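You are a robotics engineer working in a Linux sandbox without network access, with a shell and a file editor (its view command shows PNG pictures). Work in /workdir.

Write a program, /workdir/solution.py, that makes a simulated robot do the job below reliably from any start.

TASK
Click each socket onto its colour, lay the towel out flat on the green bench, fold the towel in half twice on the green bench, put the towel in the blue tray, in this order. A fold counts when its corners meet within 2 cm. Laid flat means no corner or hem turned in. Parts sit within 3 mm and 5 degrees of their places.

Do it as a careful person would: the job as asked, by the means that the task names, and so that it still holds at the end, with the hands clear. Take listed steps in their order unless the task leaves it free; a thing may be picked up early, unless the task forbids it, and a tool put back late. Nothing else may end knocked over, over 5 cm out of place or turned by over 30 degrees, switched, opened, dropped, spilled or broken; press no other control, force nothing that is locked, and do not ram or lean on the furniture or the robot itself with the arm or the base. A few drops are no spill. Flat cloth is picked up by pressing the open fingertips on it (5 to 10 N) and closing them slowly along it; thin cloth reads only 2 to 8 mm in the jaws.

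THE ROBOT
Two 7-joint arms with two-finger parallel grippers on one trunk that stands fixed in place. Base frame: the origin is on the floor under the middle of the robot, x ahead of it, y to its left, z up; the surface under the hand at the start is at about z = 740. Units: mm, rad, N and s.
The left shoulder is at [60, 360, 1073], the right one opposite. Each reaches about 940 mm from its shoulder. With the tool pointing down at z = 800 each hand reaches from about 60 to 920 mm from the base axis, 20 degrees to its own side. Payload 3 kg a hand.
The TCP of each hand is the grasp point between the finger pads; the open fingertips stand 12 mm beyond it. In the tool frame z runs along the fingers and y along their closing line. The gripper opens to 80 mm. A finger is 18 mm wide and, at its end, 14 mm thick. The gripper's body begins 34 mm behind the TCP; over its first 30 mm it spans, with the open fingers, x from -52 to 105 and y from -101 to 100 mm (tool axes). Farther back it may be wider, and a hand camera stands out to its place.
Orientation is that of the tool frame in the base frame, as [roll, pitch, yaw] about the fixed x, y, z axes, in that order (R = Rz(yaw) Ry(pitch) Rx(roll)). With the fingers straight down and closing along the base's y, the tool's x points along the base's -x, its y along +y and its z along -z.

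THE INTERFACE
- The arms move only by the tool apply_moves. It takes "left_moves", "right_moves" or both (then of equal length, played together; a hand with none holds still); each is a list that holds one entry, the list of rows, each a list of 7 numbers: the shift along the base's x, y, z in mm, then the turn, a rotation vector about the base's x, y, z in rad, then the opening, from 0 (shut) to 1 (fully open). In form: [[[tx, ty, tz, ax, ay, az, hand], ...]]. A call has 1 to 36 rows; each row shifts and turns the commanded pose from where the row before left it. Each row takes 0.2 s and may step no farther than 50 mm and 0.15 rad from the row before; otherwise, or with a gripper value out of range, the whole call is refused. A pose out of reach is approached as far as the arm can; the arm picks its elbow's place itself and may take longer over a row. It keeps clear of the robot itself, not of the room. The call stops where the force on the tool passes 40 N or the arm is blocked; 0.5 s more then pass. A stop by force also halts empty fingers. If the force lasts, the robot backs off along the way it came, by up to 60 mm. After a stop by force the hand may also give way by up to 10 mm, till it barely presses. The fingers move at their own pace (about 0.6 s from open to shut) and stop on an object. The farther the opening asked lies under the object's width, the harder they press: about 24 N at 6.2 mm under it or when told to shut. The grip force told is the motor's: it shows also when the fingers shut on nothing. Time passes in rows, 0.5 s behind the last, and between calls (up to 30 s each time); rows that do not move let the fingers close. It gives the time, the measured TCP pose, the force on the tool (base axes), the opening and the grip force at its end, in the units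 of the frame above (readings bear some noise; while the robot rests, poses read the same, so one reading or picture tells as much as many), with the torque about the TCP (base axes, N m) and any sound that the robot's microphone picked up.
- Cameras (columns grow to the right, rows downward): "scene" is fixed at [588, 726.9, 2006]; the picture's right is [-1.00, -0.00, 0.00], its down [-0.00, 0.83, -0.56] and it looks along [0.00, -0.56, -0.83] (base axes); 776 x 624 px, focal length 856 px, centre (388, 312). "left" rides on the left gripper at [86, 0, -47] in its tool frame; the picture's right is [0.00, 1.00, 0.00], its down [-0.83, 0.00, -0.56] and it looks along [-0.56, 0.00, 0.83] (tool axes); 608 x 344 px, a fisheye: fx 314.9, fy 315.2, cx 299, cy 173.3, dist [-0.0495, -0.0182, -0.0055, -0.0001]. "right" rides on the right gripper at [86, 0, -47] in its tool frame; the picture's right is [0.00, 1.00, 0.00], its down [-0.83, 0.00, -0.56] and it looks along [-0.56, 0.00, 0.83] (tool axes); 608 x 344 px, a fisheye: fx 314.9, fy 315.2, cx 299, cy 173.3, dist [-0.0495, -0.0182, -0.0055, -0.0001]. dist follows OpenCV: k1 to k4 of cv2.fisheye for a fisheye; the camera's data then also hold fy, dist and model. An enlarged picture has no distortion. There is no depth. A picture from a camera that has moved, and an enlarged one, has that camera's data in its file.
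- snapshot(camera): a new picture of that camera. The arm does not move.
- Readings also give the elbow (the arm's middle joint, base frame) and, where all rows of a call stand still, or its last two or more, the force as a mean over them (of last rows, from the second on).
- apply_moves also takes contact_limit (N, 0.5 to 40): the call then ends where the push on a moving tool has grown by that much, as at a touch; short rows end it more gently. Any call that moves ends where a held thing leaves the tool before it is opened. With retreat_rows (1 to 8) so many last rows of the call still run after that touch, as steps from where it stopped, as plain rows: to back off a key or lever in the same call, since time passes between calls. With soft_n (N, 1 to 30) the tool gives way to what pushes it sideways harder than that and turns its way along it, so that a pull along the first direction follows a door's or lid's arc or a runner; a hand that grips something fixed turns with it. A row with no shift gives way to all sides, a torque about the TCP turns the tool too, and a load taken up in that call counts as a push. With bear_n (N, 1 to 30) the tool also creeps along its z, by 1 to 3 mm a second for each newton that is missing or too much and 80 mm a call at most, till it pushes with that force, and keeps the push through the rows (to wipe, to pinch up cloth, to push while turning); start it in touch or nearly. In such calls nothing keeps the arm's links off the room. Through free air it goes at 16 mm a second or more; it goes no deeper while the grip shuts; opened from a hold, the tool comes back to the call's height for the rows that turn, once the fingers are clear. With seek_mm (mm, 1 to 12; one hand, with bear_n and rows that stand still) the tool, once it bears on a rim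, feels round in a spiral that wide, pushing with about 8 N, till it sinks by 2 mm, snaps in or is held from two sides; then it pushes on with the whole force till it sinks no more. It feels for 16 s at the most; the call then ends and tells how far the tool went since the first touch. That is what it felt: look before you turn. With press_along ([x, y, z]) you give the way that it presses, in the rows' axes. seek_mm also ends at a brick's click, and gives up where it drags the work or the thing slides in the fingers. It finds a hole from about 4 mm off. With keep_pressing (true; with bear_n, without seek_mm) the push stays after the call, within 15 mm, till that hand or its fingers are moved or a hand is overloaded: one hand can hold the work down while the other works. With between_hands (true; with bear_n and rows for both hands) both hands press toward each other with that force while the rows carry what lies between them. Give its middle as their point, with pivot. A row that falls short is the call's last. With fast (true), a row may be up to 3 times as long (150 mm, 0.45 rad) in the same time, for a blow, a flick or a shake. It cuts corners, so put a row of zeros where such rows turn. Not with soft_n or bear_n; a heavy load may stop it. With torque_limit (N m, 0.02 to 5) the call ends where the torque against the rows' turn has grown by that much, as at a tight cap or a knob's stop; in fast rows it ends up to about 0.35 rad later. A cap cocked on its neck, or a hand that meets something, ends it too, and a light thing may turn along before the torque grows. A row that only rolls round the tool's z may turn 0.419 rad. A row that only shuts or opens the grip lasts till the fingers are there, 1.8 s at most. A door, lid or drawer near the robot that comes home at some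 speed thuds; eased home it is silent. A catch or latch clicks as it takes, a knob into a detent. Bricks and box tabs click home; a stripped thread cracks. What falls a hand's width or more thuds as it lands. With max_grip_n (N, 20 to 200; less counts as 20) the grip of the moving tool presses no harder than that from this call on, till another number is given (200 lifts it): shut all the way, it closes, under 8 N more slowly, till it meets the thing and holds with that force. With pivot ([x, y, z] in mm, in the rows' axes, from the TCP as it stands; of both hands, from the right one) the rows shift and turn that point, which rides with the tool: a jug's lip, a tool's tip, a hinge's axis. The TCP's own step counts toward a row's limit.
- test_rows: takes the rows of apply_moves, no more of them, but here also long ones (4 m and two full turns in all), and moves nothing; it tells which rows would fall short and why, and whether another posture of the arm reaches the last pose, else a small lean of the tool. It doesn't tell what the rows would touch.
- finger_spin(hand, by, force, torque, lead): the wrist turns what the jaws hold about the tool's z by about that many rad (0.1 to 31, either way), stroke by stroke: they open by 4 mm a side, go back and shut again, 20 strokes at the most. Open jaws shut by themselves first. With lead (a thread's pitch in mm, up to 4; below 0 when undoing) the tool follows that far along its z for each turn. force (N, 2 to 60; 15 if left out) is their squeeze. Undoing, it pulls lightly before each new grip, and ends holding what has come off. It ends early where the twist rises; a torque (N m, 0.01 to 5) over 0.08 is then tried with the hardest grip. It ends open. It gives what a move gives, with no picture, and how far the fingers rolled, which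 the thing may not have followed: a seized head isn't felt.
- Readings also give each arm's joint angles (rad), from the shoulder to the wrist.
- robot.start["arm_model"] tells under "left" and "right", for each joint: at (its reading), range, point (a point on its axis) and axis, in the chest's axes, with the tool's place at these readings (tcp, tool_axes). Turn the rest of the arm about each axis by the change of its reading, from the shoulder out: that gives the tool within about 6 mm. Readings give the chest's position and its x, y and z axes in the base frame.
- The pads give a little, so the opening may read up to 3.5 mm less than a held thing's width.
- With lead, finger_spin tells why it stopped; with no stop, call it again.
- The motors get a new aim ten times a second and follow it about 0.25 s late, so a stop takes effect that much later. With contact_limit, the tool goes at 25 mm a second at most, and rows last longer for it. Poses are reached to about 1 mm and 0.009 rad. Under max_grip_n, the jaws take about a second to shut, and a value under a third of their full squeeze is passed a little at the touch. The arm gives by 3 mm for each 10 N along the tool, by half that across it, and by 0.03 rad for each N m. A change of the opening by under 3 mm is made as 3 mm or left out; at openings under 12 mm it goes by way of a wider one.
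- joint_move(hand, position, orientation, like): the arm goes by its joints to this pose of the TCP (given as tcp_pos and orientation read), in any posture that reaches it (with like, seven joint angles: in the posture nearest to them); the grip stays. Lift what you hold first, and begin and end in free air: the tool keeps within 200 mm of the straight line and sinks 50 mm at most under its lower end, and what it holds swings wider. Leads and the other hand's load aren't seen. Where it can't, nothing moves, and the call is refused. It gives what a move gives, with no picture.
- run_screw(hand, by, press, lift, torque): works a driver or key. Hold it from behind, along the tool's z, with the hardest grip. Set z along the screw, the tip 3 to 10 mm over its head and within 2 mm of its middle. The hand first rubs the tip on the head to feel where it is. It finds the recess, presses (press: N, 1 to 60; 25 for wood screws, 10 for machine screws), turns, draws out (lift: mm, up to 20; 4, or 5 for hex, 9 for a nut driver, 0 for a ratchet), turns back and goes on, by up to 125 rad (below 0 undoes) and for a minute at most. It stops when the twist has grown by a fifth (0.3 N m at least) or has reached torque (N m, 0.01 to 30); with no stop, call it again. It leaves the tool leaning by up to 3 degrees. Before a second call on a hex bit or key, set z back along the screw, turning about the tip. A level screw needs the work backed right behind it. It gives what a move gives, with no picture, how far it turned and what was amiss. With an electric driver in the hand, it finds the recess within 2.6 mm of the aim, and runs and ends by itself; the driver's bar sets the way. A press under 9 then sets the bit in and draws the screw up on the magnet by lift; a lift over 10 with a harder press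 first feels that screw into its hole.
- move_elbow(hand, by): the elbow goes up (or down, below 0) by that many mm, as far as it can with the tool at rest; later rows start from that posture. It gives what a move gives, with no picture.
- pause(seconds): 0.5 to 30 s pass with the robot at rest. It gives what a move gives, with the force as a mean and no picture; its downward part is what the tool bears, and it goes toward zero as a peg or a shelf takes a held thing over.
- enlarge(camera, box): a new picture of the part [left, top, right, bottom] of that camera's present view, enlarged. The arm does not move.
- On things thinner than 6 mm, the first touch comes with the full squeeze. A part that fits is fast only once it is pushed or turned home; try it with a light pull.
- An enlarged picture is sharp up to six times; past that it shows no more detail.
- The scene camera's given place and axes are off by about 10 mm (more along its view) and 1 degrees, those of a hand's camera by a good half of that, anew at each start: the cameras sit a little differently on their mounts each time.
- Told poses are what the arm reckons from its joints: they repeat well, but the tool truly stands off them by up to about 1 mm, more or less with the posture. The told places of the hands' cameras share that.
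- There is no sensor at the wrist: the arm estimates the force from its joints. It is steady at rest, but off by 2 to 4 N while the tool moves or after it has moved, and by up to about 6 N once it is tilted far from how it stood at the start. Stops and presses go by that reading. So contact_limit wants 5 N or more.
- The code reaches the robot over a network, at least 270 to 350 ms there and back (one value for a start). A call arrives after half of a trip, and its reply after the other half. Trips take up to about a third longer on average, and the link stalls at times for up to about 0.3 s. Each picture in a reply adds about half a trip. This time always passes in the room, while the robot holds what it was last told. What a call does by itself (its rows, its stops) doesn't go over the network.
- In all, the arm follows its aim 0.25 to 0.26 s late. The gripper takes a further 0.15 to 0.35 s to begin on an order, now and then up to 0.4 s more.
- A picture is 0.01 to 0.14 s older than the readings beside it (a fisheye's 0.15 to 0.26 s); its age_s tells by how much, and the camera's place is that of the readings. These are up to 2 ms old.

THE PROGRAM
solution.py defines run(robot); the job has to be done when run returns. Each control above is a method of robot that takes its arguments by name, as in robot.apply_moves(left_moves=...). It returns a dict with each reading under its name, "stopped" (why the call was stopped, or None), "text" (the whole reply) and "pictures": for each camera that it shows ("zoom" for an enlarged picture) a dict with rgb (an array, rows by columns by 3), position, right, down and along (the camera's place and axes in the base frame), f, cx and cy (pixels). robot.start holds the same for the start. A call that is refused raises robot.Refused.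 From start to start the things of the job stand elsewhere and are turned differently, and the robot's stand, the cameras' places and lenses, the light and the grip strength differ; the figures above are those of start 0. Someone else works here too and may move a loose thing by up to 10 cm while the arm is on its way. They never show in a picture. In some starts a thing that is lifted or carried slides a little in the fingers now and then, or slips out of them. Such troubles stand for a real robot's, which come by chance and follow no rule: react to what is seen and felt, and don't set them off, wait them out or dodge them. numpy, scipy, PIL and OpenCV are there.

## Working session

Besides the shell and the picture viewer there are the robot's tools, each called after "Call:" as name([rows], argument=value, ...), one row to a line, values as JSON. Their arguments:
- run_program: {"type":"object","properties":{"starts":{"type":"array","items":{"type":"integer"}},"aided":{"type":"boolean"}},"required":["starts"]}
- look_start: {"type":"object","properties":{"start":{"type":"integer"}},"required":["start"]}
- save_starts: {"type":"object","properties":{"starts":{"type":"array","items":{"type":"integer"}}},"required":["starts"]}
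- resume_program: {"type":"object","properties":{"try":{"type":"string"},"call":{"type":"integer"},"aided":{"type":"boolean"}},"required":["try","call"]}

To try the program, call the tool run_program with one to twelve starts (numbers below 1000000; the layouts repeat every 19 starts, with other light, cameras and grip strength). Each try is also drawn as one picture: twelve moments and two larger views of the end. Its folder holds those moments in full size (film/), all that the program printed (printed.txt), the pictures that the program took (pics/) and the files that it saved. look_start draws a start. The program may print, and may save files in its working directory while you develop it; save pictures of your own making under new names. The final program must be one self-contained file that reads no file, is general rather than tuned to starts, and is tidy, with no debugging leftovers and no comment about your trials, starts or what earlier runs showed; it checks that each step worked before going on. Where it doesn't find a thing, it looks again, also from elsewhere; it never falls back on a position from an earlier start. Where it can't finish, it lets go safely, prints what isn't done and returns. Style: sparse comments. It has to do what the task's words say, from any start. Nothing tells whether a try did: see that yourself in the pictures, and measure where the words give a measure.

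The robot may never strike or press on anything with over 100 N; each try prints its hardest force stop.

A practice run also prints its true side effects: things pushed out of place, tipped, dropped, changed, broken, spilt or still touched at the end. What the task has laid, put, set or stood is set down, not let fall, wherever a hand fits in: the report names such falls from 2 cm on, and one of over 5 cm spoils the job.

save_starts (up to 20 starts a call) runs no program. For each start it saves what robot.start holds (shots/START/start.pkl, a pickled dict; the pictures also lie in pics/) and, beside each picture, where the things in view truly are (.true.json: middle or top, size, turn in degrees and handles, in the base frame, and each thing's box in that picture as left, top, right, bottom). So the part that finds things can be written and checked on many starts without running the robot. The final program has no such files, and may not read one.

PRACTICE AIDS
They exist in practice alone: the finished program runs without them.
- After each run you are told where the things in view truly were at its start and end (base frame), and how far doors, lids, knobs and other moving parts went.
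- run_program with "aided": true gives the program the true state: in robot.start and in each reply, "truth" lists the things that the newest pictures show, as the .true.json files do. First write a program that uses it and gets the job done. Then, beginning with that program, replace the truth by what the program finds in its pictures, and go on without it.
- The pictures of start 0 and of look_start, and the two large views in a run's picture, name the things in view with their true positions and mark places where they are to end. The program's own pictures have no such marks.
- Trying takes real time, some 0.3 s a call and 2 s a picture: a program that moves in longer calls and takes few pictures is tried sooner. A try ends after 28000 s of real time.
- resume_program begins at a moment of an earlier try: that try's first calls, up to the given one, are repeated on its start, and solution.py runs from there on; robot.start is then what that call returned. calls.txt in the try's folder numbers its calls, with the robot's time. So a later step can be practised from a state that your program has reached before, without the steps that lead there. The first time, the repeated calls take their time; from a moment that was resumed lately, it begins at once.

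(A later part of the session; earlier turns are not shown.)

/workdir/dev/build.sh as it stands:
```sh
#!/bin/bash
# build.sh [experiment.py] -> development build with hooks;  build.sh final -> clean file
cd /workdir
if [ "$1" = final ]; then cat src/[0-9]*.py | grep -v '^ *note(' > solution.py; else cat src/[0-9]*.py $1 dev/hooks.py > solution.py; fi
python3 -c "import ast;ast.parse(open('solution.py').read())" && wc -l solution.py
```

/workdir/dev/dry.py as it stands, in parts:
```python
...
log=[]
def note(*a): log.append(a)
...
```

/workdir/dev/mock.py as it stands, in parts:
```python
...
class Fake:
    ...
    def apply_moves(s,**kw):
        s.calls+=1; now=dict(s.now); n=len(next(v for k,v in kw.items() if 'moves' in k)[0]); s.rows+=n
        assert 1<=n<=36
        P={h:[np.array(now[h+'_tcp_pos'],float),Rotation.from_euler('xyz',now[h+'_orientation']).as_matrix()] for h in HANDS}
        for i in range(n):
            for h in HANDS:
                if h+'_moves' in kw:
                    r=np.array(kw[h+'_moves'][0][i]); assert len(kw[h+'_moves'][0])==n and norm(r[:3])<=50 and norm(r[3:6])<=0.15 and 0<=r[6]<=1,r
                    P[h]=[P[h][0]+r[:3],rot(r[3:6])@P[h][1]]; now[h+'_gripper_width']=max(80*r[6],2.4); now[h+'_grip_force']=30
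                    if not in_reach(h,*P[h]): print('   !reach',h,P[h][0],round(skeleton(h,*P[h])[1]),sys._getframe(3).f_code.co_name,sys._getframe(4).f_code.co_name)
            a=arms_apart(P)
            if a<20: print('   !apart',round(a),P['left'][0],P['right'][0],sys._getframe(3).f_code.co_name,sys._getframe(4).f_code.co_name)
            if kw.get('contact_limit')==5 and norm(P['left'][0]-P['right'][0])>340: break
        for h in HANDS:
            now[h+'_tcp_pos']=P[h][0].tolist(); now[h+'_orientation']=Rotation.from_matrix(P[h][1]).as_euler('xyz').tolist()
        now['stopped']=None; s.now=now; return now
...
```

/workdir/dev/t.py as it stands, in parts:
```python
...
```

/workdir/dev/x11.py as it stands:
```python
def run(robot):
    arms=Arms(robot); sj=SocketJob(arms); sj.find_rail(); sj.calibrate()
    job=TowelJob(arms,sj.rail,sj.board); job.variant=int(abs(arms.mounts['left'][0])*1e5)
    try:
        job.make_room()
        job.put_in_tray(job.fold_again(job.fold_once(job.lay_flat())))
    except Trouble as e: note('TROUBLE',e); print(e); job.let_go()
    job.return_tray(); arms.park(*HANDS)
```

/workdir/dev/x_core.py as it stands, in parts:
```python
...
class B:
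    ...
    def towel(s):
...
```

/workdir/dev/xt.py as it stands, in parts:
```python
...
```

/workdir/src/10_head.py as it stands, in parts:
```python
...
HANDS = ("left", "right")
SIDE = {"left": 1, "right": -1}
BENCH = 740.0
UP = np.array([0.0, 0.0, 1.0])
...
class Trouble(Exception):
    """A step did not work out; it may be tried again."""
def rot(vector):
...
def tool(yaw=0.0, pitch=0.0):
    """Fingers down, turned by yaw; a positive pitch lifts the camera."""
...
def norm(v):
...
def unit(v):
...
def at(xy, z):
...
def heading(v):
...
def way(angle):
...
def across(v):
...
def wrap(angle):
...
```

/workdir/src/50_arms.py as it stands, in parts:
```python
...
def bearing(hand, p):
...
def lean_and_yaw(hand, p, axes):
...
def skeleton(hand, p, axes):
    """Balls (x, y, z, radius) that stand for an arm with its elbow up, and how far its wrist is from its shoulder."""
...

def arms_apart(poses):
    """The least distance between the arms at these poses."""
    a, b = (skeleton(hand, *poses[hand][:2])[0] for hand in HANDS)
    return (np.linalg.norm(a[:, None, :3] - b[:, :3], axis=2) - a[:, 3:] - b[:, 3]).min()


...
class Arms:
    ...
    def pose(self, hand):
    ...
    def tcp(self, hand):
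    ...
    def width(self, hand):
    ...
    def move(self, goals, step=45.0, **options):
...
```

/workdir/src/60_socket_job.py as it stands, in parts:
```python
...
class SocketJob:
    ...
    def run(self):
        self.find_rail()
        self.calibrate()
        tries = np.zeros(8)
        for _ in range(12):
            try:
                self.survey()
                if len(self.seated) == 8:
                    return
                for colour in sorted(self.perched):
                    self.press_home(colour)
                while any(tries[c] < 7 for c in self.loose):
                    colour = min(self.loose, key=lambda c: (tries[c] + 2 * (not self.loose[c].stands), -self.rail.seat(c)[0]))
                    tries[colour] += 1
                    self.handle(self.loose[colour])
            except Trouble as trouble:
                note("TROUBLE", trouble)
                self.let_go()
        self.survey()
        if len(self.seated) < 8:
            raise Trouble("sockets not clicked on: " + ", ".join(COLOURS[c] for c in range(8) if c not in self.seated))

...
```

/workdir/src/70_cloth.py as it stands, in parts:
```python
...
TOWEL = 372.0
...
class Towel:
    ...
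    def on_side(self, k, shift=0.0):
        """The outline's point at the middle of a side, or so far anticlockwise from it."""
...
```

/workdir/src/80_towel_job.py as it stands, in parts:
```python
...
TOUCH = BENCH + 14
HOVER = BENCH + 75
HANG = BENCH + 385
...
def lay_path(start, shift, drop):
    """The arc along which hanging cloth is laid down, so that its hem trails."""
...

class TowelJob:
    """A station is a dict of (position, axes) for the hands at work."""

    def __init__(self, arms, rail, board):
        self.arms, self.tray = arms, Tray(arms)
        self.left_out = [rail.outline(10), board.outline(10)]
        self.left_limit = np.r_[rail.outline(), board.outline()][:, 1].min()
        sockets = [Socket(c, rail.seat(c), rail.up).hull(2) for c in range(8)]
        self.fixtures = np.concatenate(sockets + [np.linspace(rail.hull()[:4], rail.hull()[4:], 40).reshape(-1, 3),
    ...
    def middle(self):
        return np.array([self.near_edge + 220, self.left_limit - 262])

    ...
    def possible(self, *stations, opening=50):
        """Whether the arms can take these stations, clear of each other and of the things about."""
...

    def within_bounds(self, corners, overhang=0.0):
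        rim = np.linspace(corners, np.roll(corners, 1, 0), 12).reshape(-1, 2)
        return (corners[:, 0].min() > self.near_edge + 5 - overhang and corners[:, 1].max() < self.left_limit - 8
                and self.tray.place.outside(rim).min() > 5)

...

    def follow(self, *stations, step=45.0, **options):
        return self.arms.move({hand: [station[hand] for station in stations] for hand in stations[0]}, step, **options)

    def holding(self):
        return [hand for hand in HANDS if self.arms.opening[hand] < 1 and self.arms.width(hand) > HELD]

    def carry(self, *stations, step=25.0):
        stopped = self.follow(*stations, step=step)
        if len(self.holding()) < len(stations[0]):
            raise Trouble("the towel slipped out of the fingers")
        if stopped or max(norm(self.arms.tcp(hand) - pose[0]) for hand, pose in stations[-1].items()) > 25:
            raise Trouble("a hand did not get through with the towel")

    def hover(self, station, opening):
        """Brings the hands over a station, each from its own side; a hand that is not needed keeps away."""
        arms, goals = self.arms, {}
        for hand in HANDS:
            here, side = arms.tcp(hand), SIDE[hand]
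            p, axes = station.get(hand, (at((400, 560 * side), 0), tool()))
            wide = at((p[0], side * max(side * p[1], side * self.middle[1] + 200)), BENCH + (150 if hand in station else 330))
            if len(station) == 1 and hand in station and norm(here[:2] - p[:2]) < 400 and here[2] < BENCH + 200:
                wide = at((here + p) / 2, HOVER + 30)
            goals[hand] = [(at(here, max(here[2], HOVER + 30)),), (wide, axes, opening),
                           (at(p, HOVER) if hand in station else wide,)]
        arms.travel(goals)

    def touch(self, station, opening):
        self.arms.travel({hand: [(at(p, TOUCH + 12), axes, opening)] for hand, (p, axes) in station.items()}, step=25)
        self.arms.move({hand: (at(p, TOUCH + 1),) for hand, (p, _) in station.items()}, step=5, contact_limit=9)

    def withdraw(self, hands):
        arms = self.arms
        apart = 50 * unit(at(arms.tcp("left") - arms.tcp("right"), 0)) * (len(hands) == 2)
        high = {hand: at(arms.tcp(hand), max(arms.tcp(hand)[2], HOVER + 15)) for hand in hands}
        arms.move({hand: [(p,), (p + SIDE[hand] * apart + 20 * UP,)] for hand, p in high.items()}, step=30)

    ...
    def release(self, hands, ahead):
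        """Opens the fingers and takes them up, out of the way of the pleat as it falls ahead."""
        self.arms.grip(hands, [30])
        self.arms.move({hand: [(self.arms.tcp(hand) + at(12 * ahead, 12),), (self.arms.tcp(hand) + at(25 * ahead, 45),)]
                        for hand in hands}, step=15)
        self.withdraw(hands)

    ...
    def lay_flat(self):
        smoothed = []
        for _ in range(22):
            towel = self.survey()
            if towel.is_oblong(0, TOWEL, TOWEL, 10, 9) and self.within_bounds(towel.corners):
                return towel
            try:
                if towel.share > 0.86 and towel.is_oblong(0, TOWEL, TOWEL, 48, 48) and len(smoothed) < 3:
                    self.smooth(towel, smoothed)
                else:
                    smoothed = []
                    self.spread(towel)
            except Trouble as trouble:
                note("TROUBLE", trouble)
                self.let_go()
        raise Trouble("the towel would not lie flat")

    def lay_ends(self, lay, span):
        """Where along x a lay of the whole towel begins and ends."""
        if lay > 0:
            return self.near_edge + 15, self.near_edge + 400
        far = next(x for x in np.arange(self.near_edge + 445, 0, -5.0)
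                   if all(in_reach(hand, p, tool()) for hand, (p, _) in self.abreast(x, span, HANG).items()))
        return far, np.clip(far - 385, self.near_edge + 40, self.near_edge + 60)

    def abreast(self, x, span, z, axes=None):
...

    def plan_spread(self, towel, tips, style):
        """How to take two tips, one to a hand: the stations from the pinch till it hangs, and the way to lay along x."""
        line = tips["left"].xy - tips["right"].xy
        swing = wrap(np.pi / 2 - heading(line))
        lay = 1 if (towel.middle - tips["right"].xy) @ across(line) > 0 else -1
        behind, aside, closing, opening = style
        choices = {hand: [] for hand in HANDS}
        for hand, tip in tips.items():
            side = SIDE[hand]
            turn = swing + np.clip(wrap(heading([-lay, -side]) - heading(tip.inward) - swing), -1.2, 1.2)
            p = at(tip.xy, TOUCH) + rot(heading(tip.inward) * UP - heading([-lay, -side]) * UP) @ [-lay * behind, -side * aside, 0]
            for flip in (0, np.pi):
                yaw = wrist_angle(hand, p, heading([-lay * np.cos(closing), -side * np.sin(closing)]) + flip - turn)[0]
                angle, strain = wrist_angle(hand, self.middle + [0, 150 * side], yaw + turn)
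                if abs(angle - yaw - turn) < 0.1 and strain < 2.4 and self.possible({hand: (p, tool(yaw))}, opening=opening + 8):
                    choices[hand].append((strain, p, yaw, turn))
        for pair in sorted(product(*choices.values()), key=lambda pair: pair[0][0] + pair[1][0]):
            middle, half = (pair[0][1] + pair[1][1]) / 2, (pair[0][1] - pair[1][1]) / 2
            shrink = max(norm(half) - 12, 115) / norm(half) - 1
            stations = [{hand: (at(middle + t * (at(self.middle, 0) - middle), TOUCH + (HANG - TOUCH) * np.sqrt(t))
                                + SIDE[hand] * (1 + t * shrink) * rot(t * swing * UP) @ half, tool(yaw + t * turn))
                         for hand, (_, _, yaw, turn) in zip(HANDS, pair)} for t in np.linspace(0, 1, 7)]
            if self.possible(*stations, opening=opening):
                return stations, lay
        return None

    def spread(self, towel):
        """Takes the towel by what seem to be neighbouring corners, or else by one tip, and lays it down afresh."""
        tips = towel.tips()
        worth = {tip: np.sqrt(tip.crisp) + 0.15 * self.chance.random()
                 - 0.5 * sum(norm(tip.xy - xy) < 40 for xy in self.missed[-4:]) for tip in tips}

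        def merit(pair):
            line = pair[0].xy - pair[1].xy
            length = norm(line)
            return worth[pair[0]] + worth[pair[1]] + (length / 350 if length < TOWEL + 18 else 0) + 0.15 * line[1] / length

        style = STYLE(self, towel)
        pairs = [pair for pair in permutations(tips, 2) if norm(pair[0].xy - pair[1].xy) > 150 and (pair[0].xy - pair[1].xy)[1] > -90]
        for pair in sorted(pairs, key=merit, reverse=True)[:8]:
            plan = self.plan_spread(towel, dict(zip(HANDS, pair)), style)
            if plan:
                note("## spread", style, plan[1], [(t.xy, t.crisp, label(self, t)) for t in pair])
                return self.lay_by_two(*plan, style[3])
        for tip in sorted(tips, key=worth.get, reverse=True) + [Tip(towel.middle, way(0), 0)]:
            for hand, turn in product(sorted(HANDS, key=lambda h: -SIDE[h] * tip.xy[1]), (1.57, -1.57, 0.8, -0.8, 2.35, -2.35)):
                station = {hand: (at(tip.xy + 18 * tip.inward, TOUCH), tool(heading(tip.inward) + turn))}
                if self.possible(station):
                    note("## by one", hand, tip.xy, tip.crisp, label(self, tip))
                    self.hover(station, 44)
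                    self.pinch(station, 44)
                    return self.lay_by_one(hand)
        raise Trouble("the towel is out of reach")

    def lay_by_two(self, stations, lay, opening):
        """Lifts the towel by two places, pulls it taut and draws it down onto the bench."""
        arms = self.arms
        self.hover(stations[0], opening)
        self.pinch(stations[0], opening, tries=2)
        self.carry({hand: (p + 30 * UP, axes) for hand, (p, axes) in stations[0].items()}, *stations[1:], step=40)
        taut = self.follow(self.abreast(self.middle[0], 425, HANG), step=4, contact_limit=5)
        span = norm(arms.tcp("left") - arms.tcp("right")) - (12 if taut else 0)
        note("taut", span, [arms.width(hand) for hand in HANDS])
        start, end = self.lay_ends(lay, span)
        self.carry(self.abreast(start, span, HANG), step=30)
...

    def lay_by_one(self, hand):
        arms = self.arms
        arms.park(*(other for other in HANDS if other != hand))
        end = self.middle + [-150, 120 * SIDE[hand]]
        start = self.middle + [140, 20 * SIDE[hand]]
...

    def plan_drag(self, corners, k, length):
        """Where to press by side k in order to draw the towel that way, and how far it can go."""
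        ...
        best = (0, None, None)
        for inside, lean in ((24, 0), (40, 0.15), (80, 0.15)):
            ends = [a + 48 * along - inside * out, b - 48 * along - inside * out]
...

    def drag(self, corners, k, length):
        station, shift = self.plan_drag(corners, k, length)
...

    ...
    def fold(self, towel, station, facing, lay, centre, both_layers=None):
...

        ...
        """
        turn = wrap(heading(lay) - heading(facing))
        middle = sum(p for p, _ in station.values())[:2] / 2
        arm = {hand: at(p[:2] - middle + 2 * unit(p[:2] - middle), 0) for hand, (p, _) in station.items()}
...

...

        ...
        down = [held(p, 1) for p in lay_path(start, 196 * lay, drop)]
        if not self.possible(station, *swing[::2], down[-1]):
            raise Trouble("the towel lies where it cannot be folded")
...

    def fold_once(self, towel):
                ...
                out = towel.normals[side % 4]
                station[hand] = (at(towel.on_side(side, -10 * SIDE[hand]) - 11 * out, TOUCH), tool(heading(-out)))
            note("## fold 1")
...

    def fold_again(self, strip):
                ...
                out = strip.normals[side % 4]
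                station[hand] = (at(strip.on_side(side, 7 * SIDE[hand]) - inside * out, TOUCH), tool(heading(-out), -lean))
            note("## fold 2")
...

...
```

```bash
cd /workdir; cat dev/x10.py dev/x_core.py | head -120; grep -E '^(TR|pinched|STATE|##)' runs/032_start13/log.txt | cut -c1-200
```

```text
def trial(arms,e,d,yaw,opening=46,tilt=0.04,force=8,off=5,anchor=1.0,rate=4,tilt2=None):
    h='right'; p=at(e+d*(off-opening/2),TOUCH); n=at(across(d),0); axes=rot(n*tilt)@tool(yaw)
    arms.travel({h: [(at(arms.tcp(h), max(arms.tcp(h)[2], BENCH + 60)),), (at(p, BENCH + 60), axes, opening), (at(p, TOUCH + 12),)]})
    arms.move({h: (at(p, TOUCH + 3),)}, step=5, contact_limit=9)
    arms.grip([h],[opening]*3,bear_n=force); z0=arms.tcp(h)[2]; m=np.array(arms.now['right_moment'])@n
    gaps=np.r_[np.arange(opening-rate,8,-rate),[0]*4]
    slid=-np.diff(np.maximum(np.r_[opening,gaps],6))/2; slid=np.r_[0,slid[:-1]]
    turn=slid/slid.sum()*((tilt2 or tilt)-tilt)
    stop=arms.play({h:[[*(-d*s*anchor),0,*(n*t),g/80] for s,t,g in zip(slid,turn,gaps)]},bear_n=force)
    if stop or arms.now[h + "_grip_force"] < 12: arms.grip([h],[0]*4)
    w=arms.width(h); q=arms.tcp(h)
    arms.move({h:(at(q,TOUCH+32)+at(-d*10,0),)},step=15); arms.look(h,arms.tcp(h),60)
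    note('TRIAL',dict(o=opening,t=tilt,f=force,a=anchor,t2=tilt2),'z',z0,q[2],'m',m,'w',w,arms.width(h),stop)
    arms.move({h:(at(q,TOUCH+6),)},step=15); arms.grip([h],[30]); arms.move({h:(at(q+at(d*50,0),TOUCH+6),)},step=12); arms.rise(h,BENCH+60)
def long_edge(arms,u):
    arms.look('scene', at(JOB.middle, 760), 300); C=corners_truth(arms)[0]; a,b=C[0,:2],C[3,:2]; d=across(unit(b-a)); note(C)
    return a+(b-a)*u,d,heading(d)-1.571
def run(robot):
    global JOB
    arms,job=restore(robot); JOB=job
    arms.park('left')
    for u,kw in ((0.5,dict(force=20)),(0.2,dict(force=20,anchor=0)),(0.8,dict(force=8,anchor=0)),(0.35,dict(force=20,tilt=0.03,tilt2=0.12)),(0.65,dict(force=28,tilt=0.025))):
        trial(arms,*long_edge(arms,u),**kw)
    tr(arms,'end')
import time, pickle
import numpy as np, cv2
from scipy.spatial.transform import Rotation as Rot
DOWN = np.diag([-1., 1., -1.])
HANDS=('left','right')
def rot(v): return Rot.from_rotvec(v).as_matrix()
def rz(a): return rot([0,0,a])
def tool(yaw=0., pitch=0.):
    return rz(yaw)@rot([0,pitch,0])@DOWN
LOG=open('log.txt','w')
def log(*a):
    print(*[np.round(x,1).tolist() if isinstance(x,np.ndarray) else x for x in a],file=LOG,flush=True)
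class B:
    def __init__(s, robot):
        s.r = robot; s.last = robot.start; s.open = {h: min(1,robot.start[h+'_gripper_width']/80) for h in HANDS}; s.n=0; s.calls=0
        s.truth=robot.start.get('truth')
    def pose(s, h):
        return np.array(s.last[h+'_tcp_pos'], float), Rot.from_euler('xyz', s.last[h+'_orientation']).as_matrix()
    def send(s, rows, **kw):
        n=len(next(iter(rows.values())))
        for i in range(0,n,36):
            s.last = l = s.r.apply_moves(**{h+'_moves':[[[float(x) for x in r] for r in v[i:i+36]]] for h,v in rows.items()}, **kw); s.calls+=1
            log('  #%d t=%.1f n=%d'%(s.calls,l['clock'],n), kw or '', *[(h[0],l[h+'_tcp_pos'],l[h+'_wrist_force'],l[h+'_gripper_width'],l[h+'_grip_force']) for h in rows], (l['stopped'] or '')[:90], l.get('sound',''))
            if l['stopped']: break
        for h in rows: s.open[h]=rows[h][-1][6]
        return l
    def go(s, step=40, **kw):
        t = {h: kw.pop(h) for h in HANDS if h in kw}
        t = {h: (v if isinstance(v,list) else [v]) for h,v in t.items()}
        cur={h:s.pose(h) for h in t}; rows={h:[] for h in t}; g=dict(s.open)
        for i in range(len(next(iter(t.values())))):
            d={}
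            for h in t:
                w=t[h][i]; p=cur[h][0] if w[0] is None else np.array(w[0],float); R=cur[h][1] if len(w)<2 or w[1] is None else w[1]
                if len(w)>2: g[h]=w[2]
                d[h]=(p-cur[h][0], Rot.from_matrix(R@cur[h][1].T).as_rotvec()); cur[h]=(p,R)
            n=int(max(1,*[np.ceil(max(np.linalg.norm(a)/step,np.linalg.norm(b)/0.14)) for a,b in d.values()]))
            for h in t: rows[h]+=[[*d[h][0]/n,*d[h][1]/n,g[h]]]*n
        return s.send(rows,**kw)
    def grip(s, hs, seq, **kw):
        return s.send({h:[[0]*6+[x] for x in seq] for h in hs}, **kw)
    def wait(s,t):
        s.last=s.r.pause(seconds=t); s.calls+=1
    def towel(s):
        t=[t for t in s.truth if t['name']=='towel']
        return t[0] if t else None
    def save(s, pic, name):
        s.n+=1; name='p%02d_%s'%(s.n,name)
        cv2.imwrite(name+'.png', pic['rgb'][:,:,::-1]); pickle.dump((pic,s.truth), open(name+'.pkl','wb'))
        t=s.towel() if s.truth else None
        log(name, t and (t['own_corners'],t['lies_open'],t['top_z']))
    def zoom(s, cam, box, name):
        W,H=(776,624) if cam=='scene' else (608,344)
        r = s.r.enlarge(camera=cam, box=[int(b) for b in np.clip(box,0,[W,H,W,H])]); s.calls+=1; s.truth=r.get('truth'); s.save(r['pictures']['zoom'], name)
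        return r['pictures']['zoom']
    def cam(s,h):
        if h=='scene': return s.r.start['pictures']['scene']
        p0=s.r.start['pictures'][h]; st=s.r.start
        R0=Rot.from_euler('xyz', st[h+'_orientation']).as_matrix(); t0=np.array(st[h+'_tcp_pos'])
        p,R=s.pose(h); c=dict(p0); M=R@R0.T
        c['position']=p+M@(p0['position']-t0)
        for k in ('right','down','along'): c[k]=M@p0[k]
        return c
    def look(s,h,P,r,name):
        c=s.cam(h); u,v=project(c,P)[0]; w=r*c['f']/np.linalg.norm(np.array(P)-c['position'])
        return s.zoom(h,[u-w,v-w,u+w,v+w],name)
def project(pic, P):
    P = np.atleast_2d(P) - pic['position']
    x, y, z = P@pic['right'], P@pic['down'], P@pic['along']
    if pic.get('model') == 'fisheye':
        r = np.hypot(x, y)+1e-9; th = np.arctan2(r, z); k = pic['dist']
        d = th*(1+k[0]*th**2+k[1]*th**4+k[2]*th**6+k[3]*th**8)
        return np.c_[pic['cx']+pic['f']*d*x/r, pic['cy']+pic['fy']*d*y/r]
    return np.c_[pic['cx']+pic['f']*x/z, pic['cy']+pic['f']*y/z]
def ortho(pic,c,r,z=741,res=1.):
    a=np.arange(-r,r,res); X,Y=np.meshgrid(c[0]+a,c[1]+a,indexing='ij')
    uv=project(pic,np.c_[X.ravel(),Y.ravel(),np.full(X.size,z)]).astype(np.float32).reshape(*X.shape,2)
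    return cv2.remap(pic['rgb'],uv[...,0],uv[...,1],cv2.INTER_LINEAR)
def unit(v): v=np.array(v,float); return v/np.linalg.norm(v)
def P3(xy,z): return np.array([xy[0],xy[1],z],float)
def pinch(b, t, w=0.6, force=6):
    b.go(**{h:[(P3(p,810),tool(y),w),(P3(p,766),)] for h,(p,y) in t.items()})
    for h,(p,y) in t.items(): b.go(**{h:(P3(p,748),)},step=5,contact_limit=5)
    b.grip(list(t),list(np.arange(w,0,-0.1))+[0,0,0], bear_n=force)
    if min(b.last[h+'_grip_force'] for h in t)<12: b.grip(list(t),[0]*4)
TR start open 0.99 top 748.00 [[431.0,-217.0,741.0],[801.0,-214.0,741.0],[800.0,153.0,748.0],[431.0,153.0,741.0]] [370.0,367.0,369.0,370.0]
pinched (0.00 2.50)
pinched (2.60)
TR hang open 0.07 top 947.00 [[803.0,-39.0,761.0],[804.0,-35.0,768.0],[510.0,191.0,765.0],[512.0,184.0,768.0]] [4.0,371.0,7.0,367.0]
TR laid open 0.44 top 774.00 [[781.0,-75.0,741.0],[780.0,-72.0,741.0],[480.0,144.0,750.0],[477.0,137.0,747.0]] [3.0,370.0,8.0,371.0]
TR folded open 0.51 top 757.00 [[780.0,-75.0,741.0],[780.0,-72.0,741.0],[479.0,144.0,749.0],[477.0,138.0,746.0]] [3.0,370.0,6.0,370.0]
STATE one open 0.51 top 757.00 area 0.49 [[780.0,-75.0,741.0],[780.0,-72.0,741.0],[479.0,144.0,749.0],[477.0,138.0,746.0]]
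pinched (7.50 4.20)
TR hang open 0.06 top 947.00 [[535.0,145.0,756.0],[537.0,142.0,761.0],[520.0,167.0,760.0],[514.0,159.0,758.0]] [4.0,30.0,10.0,25.0]
TR laid open 0.25 top 775.00 [[555.0,128.0,742.0],[564.0,122.0,742.0],[551.0,136.0,751.0],[551.0,129.0,749.0]] [11.0,19.0,7.0,4.0]
TR folded open 0.27 top 760.00 [[554.0,129.0,742.0],[563.0,123.0,742.0],[549.0,137.0,751.0],[550.0,130.0,749.0]] [11.0,20.0,7.0,4.0]
STATE two open 0.27 top 760.00 area 0.25 [[554.0,129.0,742.0],[563.0,123.0,742.0],[549.0,137.0,751.0],[550.0,130.0,749.0]]
TR spine open 0.24 top 774.00 [[561.0,135.0,742.0],[570.0,129.0,742.0],[557.0,143.0,750.0],[558.0,137.0,748.0]] [11.0,19.0,6.0,4.0]
TR in tray open 0.26 top 762.00 [[671.0,-359.0,749.0],[674.0,-362.0,749.0],[672.0,-357.0,758.0],[669.0,-359.0,755.0]] [4.0,5.0,4.0,2.0]
```

```bash
cd /workdir; cat dev/xc.py | head -70; grep -B1 -A8 'TR hang' runs/032_start13/log.txt | cut -c1-170 | head -30
```

```text
def corners_truth(arms):
    t=[t for t in arms.robot.truth if t['name']=='towel'][0]
    return np.array(t['own_corners']), t['lies_open'], t['top_z']
def peek(self, name):
    self.arms.look('scene', at(self.middle, 900), 330); note(name, *corners_truth(self.arms))
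TowelJob.peek=peek
def prepare(robot):
    arms=Arms(robot); sj=SocketJob(arms); sj.find_rail(); sj.calibrate()
    job=TowelJob(arms,sj.rail,sj.board); job.make_room()
    return arms,job
def state(job,name):
    towel=job.survey(); C,op,top=corners_truth(job.arms); note('STATE',name,'open',op,'top',top,'area',towel.area/375**2,C); towel.C=C
    return towel
  #11 v004_tr scene
TR hang open 0.07 top 947.00 [[803.0,-39.0,761.0],[804.0,-35.0,768.0],[510.0,191.0,765.0],[512.0,184.0,768.0]] [4.0,371.0,7.0,367.0]
(2.60 2.50)
  #12 t=369 19  (l [404.9,11.0,768.1] (3 -2 3) 2.60 31) (r [688.7,-191.6,766.8] (-4 3 2) 2.50 33)  
  #13 v005_tr scene
TR laid open 0.44 top 774.00 [[781.0,-75.0,741.0],[780.0,-72.0,741.0],[480.0,144.0,750.0],[477.0,137.0,747.0]] [3.0,370.0,8.0,371.0]
  #14 t=372 1  (l [406.3,10.9,769.3] (-1 0 0) 29.60 0) (r [686.9,-191.8,768.0] (0 1 1) 29.50 0)  
  #15 t=374 5  (l [389.4,-9.3,817.5] (-1 1 -1) 29.60 0) (r [675.3,-212.4,817.7] (0 1 1) 29.50 0)  
  #16 v006_tr scene
TR folded open 0.51 top 757.00 [[780.0,-75.0,741.0],[780.0,-72.0,741.0],[479.0,144.0,749.0],[477.0,138.0,746.0]] [3.0,370.0,6.0,370.0]
--
  #32 v013_tr scene
TR hang open 0.06 top 947.00 [[535.0,145.0,756.0],[537.0,142.0,761.0],[520.0,167.0,760.0],[514.0,159.0,758.0]] [4.0,30.0,10.0,25.0]
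(6.90 4.20)
  #33 t=420 19  (l [653.0,7.1,767.5] (-3 -1 2) 7.00 5) (r [525.1,-98.0,768.9] (2 1 4) 4.20 29)  
  #34 v014_tr scene
TR laid open 0.25 top 775.00 [[555.0,128.0,742.0],[564.0,122.0,742.0],[551.0,136.0,751.0],[551.0,129.0,749.0]] [11.0,19.0,7.0,4.0]
  #35 t=423 1  (l [653.4,8.5,766.1] (0 0 1) 30.00 0) (r [525.3,-98.0,769.4] (0 -1 0) 30.20 0)  
  #36 t=425 5  (l [669.9,-10.7,820.4] (-1 0 0) 30.00 0) (r [540.4,-119.0,816.6] (1 1 0) 30.20 0)  
  #37 v015_tr scene
TR folded open 0.27 top 760.00 [[554.0,129.0,742.0],[563.0,123.0,742.0],[549.0,137.0,751.0],[550.0,130.0,749.0]] [11.0,20.0,7.0,4.0]
```

```bash
cd /workdir; python3 - <<'E'
p='src/50_arms.py'; s=open(p).read()
s=s.replace('''def arms_apart(poses):''','''def eased(hand, p, axes):
    """The pose, leaned as little as will do, so that the wrist is neither too far from the shoulder nor too near."""
    hinge = at(across(way(bearing(hand, p))), 0)
    for lean in sorted(np.arange(-0.7, 0.71, 0.05), key=abs):
        if 245 < skeleton(hand, p, rot(lean * hinge) @ axes)[1] < 690:
            return p, rot(lean * hinge) @ axes
    return p, axes


def arms_apart(poses):''')
open(p,'w').write(s)
p='src/80_towel_job.py'; s=open(p).read()
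s=s.replace("return np.array([self.near_edge + 220, self.left_limit - 262])","return np.array([max(self.near_edge + 212, 540), self.left_limit - 262])")
s=s.replace('''    def within_bounds(self''','''    def pressing(self, hand, xy, yaw, opening, pitch=0.0):
        """A pose with both fingertips on the cloth, leaning about their line if the arm needs it; or None."""
        poses = ((at(xy, TOUCH + 9 * abs(pitch + lean)), tool(yaw, pitch + lean)) for lean in (0, 0.12, -0.12, 0.25, -0.25))
        return next((pose for pose in poses if self.possible({hand: pose}, opening=opening)), None)

    def within_bounds(self''')
old=s[s.index("    def follow(self"):s.index("    def holding")]
s=s.replace(old,'''    def follow(self, *stations, step=45.0, **options):
        return self.arms.move({hand: [station[hand] for station in stations] for hand in stations[0]}, step, **options)

''')
s=s.replace('''    def carry(self, *stations, step=25.0):
        stopped = self.follow(*stations, step=step)''','''    def carry(self, *stations, step=25.0):
        stopped = self.follow(*map(ease, stations), step=step)''')
s=s.replace('''class TowelJob:''','''def ease(station):
    return {hand: eased(hand, *pose) for hand, pose in station.items()}


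class TowelJob:''')
s=s.replace("(wide, axes, opening),\n                           (at(p, HOVER) if hand in station else wide,)]","(*eased(hand, wide, axes), opening),\n                           eased(hand, at(p, HOVER) if hand in station else wide, axes)]")
s=s.replace("[(at(p, TOUCH + 12), axes, opening)]","[(p + 12 * UP, axes, opening)]").replace("{hand: (at(p, TOUCH + 1),) for hand, (p, _) in station.items()}, step=5","{hand: (p + UP,) for hand, (p, _) in station.items()}, step=5")
old=s[s.index("    def lay_ends"):s.index("    def plan_spread")]
s=s.replace(old,'''    def abreast(self, x, span, z, axes):
        return {hand: (np.array([x, self.middle[1] + SIDE[hand] * span / 2, z]), axes[hand]) for hand in HANDS}

''')
s=s.replace('''                if abs(angle - yaw - turn) < 0.1 and strain < 2.4 and self.possible({hand: (p, tool(yaw))}, opening=opening + 8):
                    choices[hand].append((strain, p, yaw, turn))''','''                pose = self.pressing(hand, p, yaw, opening + 8)
                if abs(angle - yaw - turn) < 0.1 and strain < 2.4 and pose:
                    choices[hand].append((strain, pose[0], yaw, turn, pose))''')
s=s.replace('''                         for hand, (_, _, yaw, turn) in zip(HANDS, pair)} for t in np.linspace(0, 1, 7)]
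            if self.possible(*stations, opening=opening):
                return stations, lay''','''                         for hand, (_, _, yaw, turn, _) in zip(HANDS, pair)} for t in np.linspace(0, 1, 7)[1:]]
            pinch = {hand: choice[4] for hand, choice in zip(HANDS, pair)}
            if self.possible(pinch, *map(ease, stations), opening=opening):
                return [pinch] + stations, lay''')
s=s.replace('''                station = {hand: (at(tip.xy + 18 * tip.inward, TOUCH), tool(heading(tip.inward) + turn))}
                if self.possible(station):''','''                station = {hand: self.pressing(hand, tip.xy + 18 * tip.inward, heading(tip.inward) + turn, 52)}
                if station[hand]:''')
old=s[s.index("        taut = self.follow"):s.index("    def lay_by_one")]
s=s.replace(old,'''        axes = {hand: pose[1] for hand, pose in stations[-1].items()}
        taut = self.follow(self.abreast(self.middle[0], 425, HANG, axes), step=4, contact_limit=5)
        span = norm(arms.tcp("left") - arms.tcp("right")) - (12 if taut else 0)
        note("taut", span, [arms.width(hand) for hand in HANDS])
        path = lay_path(self.middle - [240 * lay, 0], np.array([410 * lay, 0]), TOWEL - 3)
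        self.carry(*(self.abreast(p[0], span, p[2], axes) for p in path))
        self.release(HANDS, np.array([lay, 0.0]))

''')
old=s[s.index("        end = self.middle + [-150"):s.index("    def plan_drag")]
s=s.replace(old,'''        start, shift = self.middle + [190, -90 * SIDE[hand]], np.array([-340, 210 * SIDE[hand]])
        axes = tool(lean_and_yaw(hand, *arms.pose(hand))[3])
        self.carry({hand: (at(arms.tcp(hand), max(arms.tcp(hand)[2], BENCH + 250)), axes)},
                   *({hand: (p, tool())} for p in lay_path(start, shift, TOWEL + 70)), step=35)
        self.release([hand], unit(shift))

''')
old=s[s.index("        for inside, lean in"):s.index("    def drag(")]
s=s.replace(old,'''        for inside in (24, 50, 90):
            ends = [a + 48 * along - inside * out, b - 48 * along - inside * out]
            spots = [dict(zip(HANDS, sorted(ends, key=lambda xy: -xy[1] - 0.1 * xy[0])))]
            for spot in spots + [{hand: sum(ends) / 2} for hand in sorted(HANDS, key=lambda h: -SIDE[h] * (a + b)[1])]:
                for flip, lean in product((0, np.pi), (0, 0.2, -0.2)):
                    station = {hand: (at(xy, TOUCH + 9 * abs(lean)), rot(at(lean * along, 0)) @ tool(heading(out) + flip))
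                               for hand, xy in spot.items()}
                    reach = 0
                    while reach < length and self.within_bounds(corners[[k, (k + 1) % 4]] + (reach + 10) * out, 25) and self.possible(
                            station, {hand: (p + at((reach + 10) * out, 0), axes) for hand, (p, axes) in station.items()}, opening=30):
                        reach += 10
                    if reach > best[0] + 15:
                        best = (reach, station, reach * out)
                    if best[0] >= length - 15:
                        return best[1:]
        return best[1:]

''')
s=s.replace('''        if not self.possible(station, *swing[::2], down[-1]):''','''        if not self.possible(station, *map(ease, swing[::2] + down[-1:])):''')
s=s.replace('''                station[hand] = (at(towel.on_side(side, -10 * SIDE[hand]) - 11 * out, TOUCH), tool(heading(-out)))''','''                station[hand] = self.pressing(hand, towel.on_side(side, -10 * SIDE[hand]) - 11 * out, heading(-out), 60)''')
s=s.replace('''                station[hand] = (at(strip.on_side(side, 7 * SIDE[hand]) - inside * out, TOUCH), tool(heading(-out), -lean))''','''                station[hand] = self.pressing(hand, strip.on_side(side, 7 * SIDE[hand]) - inside * out, heading(-out), 60, -lean)''')
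s=s.replace('''        turn = wrap(heading(lay) - heading(facing))
        middle''','''        if None in station.values():
            raise Trouble("the towel lies out of reach")
        turn = wrap(heading(lay) - heading(facing))
        middle''')
open(p,'w').write(s)
E
sed -i "s/if not in_reach(h,\*P\[h\]): print/if not 215<skeleton(h,*P[h])[1]<710 and sys._getframe(3).f_code.co_name not in ('travel','views_round'): print/" dev/mock.py
python3 dev/dry.py 2 0 5 7 12 16 2>&1 | cut -c1-200 | uniq | head -120
```

```text
layout 2 [ 540.   -239.92] 260.0 22 [ 560.   -622.92]
   !reach right [ 345.   -410.47  812.  ] 209 release lay_by_two
   !reach right [ 345.   -410.47  830.  ] 205 withdraw release
   !reach right [ 345.   -435.47  840.  ] 208 withdraw release
   !reach right [ 345.   -460.47  850.  ] 215 withdraw release
   drag [0. 1.] ['right'] 60;   drag [-1. -0.] ['right'] 80;   drag [ 0. -1.] ['right'] 60;   drag [1. 0.] ['right'] 80;
   !reach right [ 345.   -410.41  812.  ] 209 release lay_by_two
   !reach right [ 345.   -410.41  830.  ] 205 withdraw release
   !reach right [ 345.   -435.41  840.  ] 208 withdraw release
   !reach right [ 345.   -460.41  850.  ] 215 withdraw release
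   drag [-0.  1.] ['right'] 40;   drag [-1. -0.] ['left', 'right'] 80;   drag [ 0. -1.] ['right'] 40;   drag [1. 0.] ['right'] 80;
   drag [-1.  0.] ['right'] 70;   drag [-0. -1.] ['right'] 40;   drag [ 1. -0.] ['right'] 80;   drag [0. 1.] ['right'] 40;
layout 0 [ 540.  -186.6] 260.0 75 [ 560.  -569.6]
   !reach right [ 345.   -357.15  812.  ] 213 release lay_by_two
   !reach right [ 345.   -357.15  830.  ] 210 withdraw release
   !reach right [ 345.   -382.15  840.  ] 209 withdraw release
   !reach right [ 345.   -407.15  850.  ] 212 withdraw release
   drag [0. 1.] ['left'] 60;   drag [-1. -0.] ['right'] 80;   drag [ 0. -1.] ['right'] 60;   drag [1. 0.] ['right'] 80;
   !reach right [ 345.   -357.09  812.  ] 213 release lay_by_two
   !reach right [ 345.   -357.09  830.  ] 210 withdraw release
   !reach right [ 345.   -382.09  840.  ] 209 withdraw release
   !reach right [ 345.   -407.09  850.  ] 212 withdraw release
   drag [-0.  1.] ['right'] 40;   drag [-1. -0.] ['left', 'right'] 80;   drag [ 0. -1.] ['right'] 40;   drag [1. 0.] ['right'] 80;
   drag [-1.  0.] ['right'] 70;   drag [-0. -1.] ['right'] 40;   drag [ 1. -0.] ['right'] 80;   drag [0. 1.] ['right'] 40;
layout 5 [ 572.   -145.88] 360.0 116 [ 592.   -528.88]
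   drag [0. 1.] ['left'] 60;   drag [-1. -0.] ['left', 'right'] 40;   drag [-0. -1.] ['right'] 60;   drag [1. 0.] ['right'] 70;
   drag [-0.  1.] ['left'] 40;   drag [-1. -0.] ['left', 'right'] 40;   drag [ 0. -1.] ['right'] 40;   drag [1. 0.] ['right'] 80;
   drag [-1.  0.] None None;   drag [-0. -1.] ['right'] 40;   drag [ 1. -0.] ['right'] 80;   drag [0. 1.] ['left'] 40;
layout 7 [ 572.   -158.05] 360.0 104 [ 592.   -541.05]
   drag [0. 1.] ['left'] 60;   drag [-1. -0.] ['left', 'right'] 40;   drag [ 0. -1.] ['right'] 60;   drag [1. 0.] ['right'] 80;
   !reach left [ 699.69 -107.96  850.  ] 711 withdraw release
   drag [-0.  1.] ['left'] 30;   drag [-1. -0.] ['left', 'right'] 40;   drag [ 0. -1.] ['right'] 40;   drag [1. 0.] ['right'] 80;
   !reach left [ 699.56 -108.03  850.  ] 711 withdraw release
   drag [-1.  0.] None None;   drag [-0. -1.] ['right'] 40;   drag [ 1. -0.] ['right'] 80;   drag [0. 1.] ['left'] 30;
   !reach left [ 699.71 -107.88  850.  ] 711 withdraw release
layout 12 [572. -32.] 360.0 230 [ 592. -415.]
   drag [-0.  1.] ['left'] 60;   drag [-1. -0.] ['left', 'right'] 40;   drag [ 0. -1.] ['right'] 60;   drag [ 1. -0.] ['left', 'right'] 80;
   drag [-0.  1.] ['left'] 40;   drag [-1. -0.] ['left', 'right'] 40;   drag [ 0. -1.] ['right'] 40;   drag [1. 0.] ['left', 'right'] 80;
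   drag [-1.  0.] None None;   drag [-0. -1.] ['right'] 40;   drag [ 1. -0.] ['left', 'right'] 80;   drag [0. 1.] ['left'] 40;
layout 16 [540.   -99.28] 260.0 163 [ 560.   -482.28]
   !reach right [ 345.   -269.82  830.  ] 214 withdraw release
   !reach right [ 345.   -294.82  840.  ] 206 withdraw release
   !reach right [ 345.   -319.82  850.  ] 200 withdraw release
   drag [-0.  1.] ['left'] 60;   drag [-1. -0.] ['left', 'right'] 80;   drag [-0. -1.] ['right'] 60;   drag [1. 0.] ['left', 'right'] 70;
   !reach right [ 345.   -269.77  830.  ] 214 withdraw release
   !reach right [ 345.   -294.77  840.  ] 206 withdraw release
   !reach right [ 345.   -319.77  850.  ] 200 withdraw release
   drag [-0.  1.] ['left'] 40;   drag [-1. -0.] ['left', 'right'] 80;   drag [ 0. -1.] ['right'] 40;   drag [1. 0.] ['left', 'right'] 70;
   drag [-1.  0.] ['left', 'right'] 70;   drag [-0. -1.] ['right'] 40;   drag [ 1. -0.] ['left', 'right'] 80;   drag [0. 1.] ['left'] 40;
```

```bash
cd /workdir; python3 - <<'E'
p='src/80_towel_job.py'; s=open(p).read()
s=s.replace("arms.move({hand: [(p,), (p + SIDE[hand] * apart + 20 * UP,)] for hand, p in high.items()}, step=30)","arms.move({hand: [eased(hand, q, arms.pose(hand)[1]) for q in (p, p + SIDE[hand] * apart + 20 * UP)]\n                   for hand, p in high.items()}, step=30)")
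s=s.replace('''        self.arms.move({hand: [(self.arms.tcp(hand) + at(12 * ahead, 12),), (self.arms.tcp(hand) + at(25 * ahead, 45),)]
                        for hand in hands}, step=15)''','''        poses = {hand: self.arms.pose(hand) for hand in hands}
        self.follow(*(ease({hand: (p + shift, axes) for hand, (p, axes) in poses.items()})
                      for shift in (at(12 * ahead, 12), at(25 * ahead, 45))), step=15)''')
s=s.replace("for _ in range(22):","for _ in range(12):")
open(p,'w').write(s)
E
python3 dev/dry.py 2 16 2>&1 | grep -v drag; cat dev/xt.py dev/x11.py > dev/t.py; dev/build.sh dev/t.py
```

```text
layout 2 [ 540.   -239.92] 260.0 22 [ 560.   -622.92]
layout 16 [540.   -99.28] 260.0 163 [ 560.   -482.28]
1899 solution.py
```

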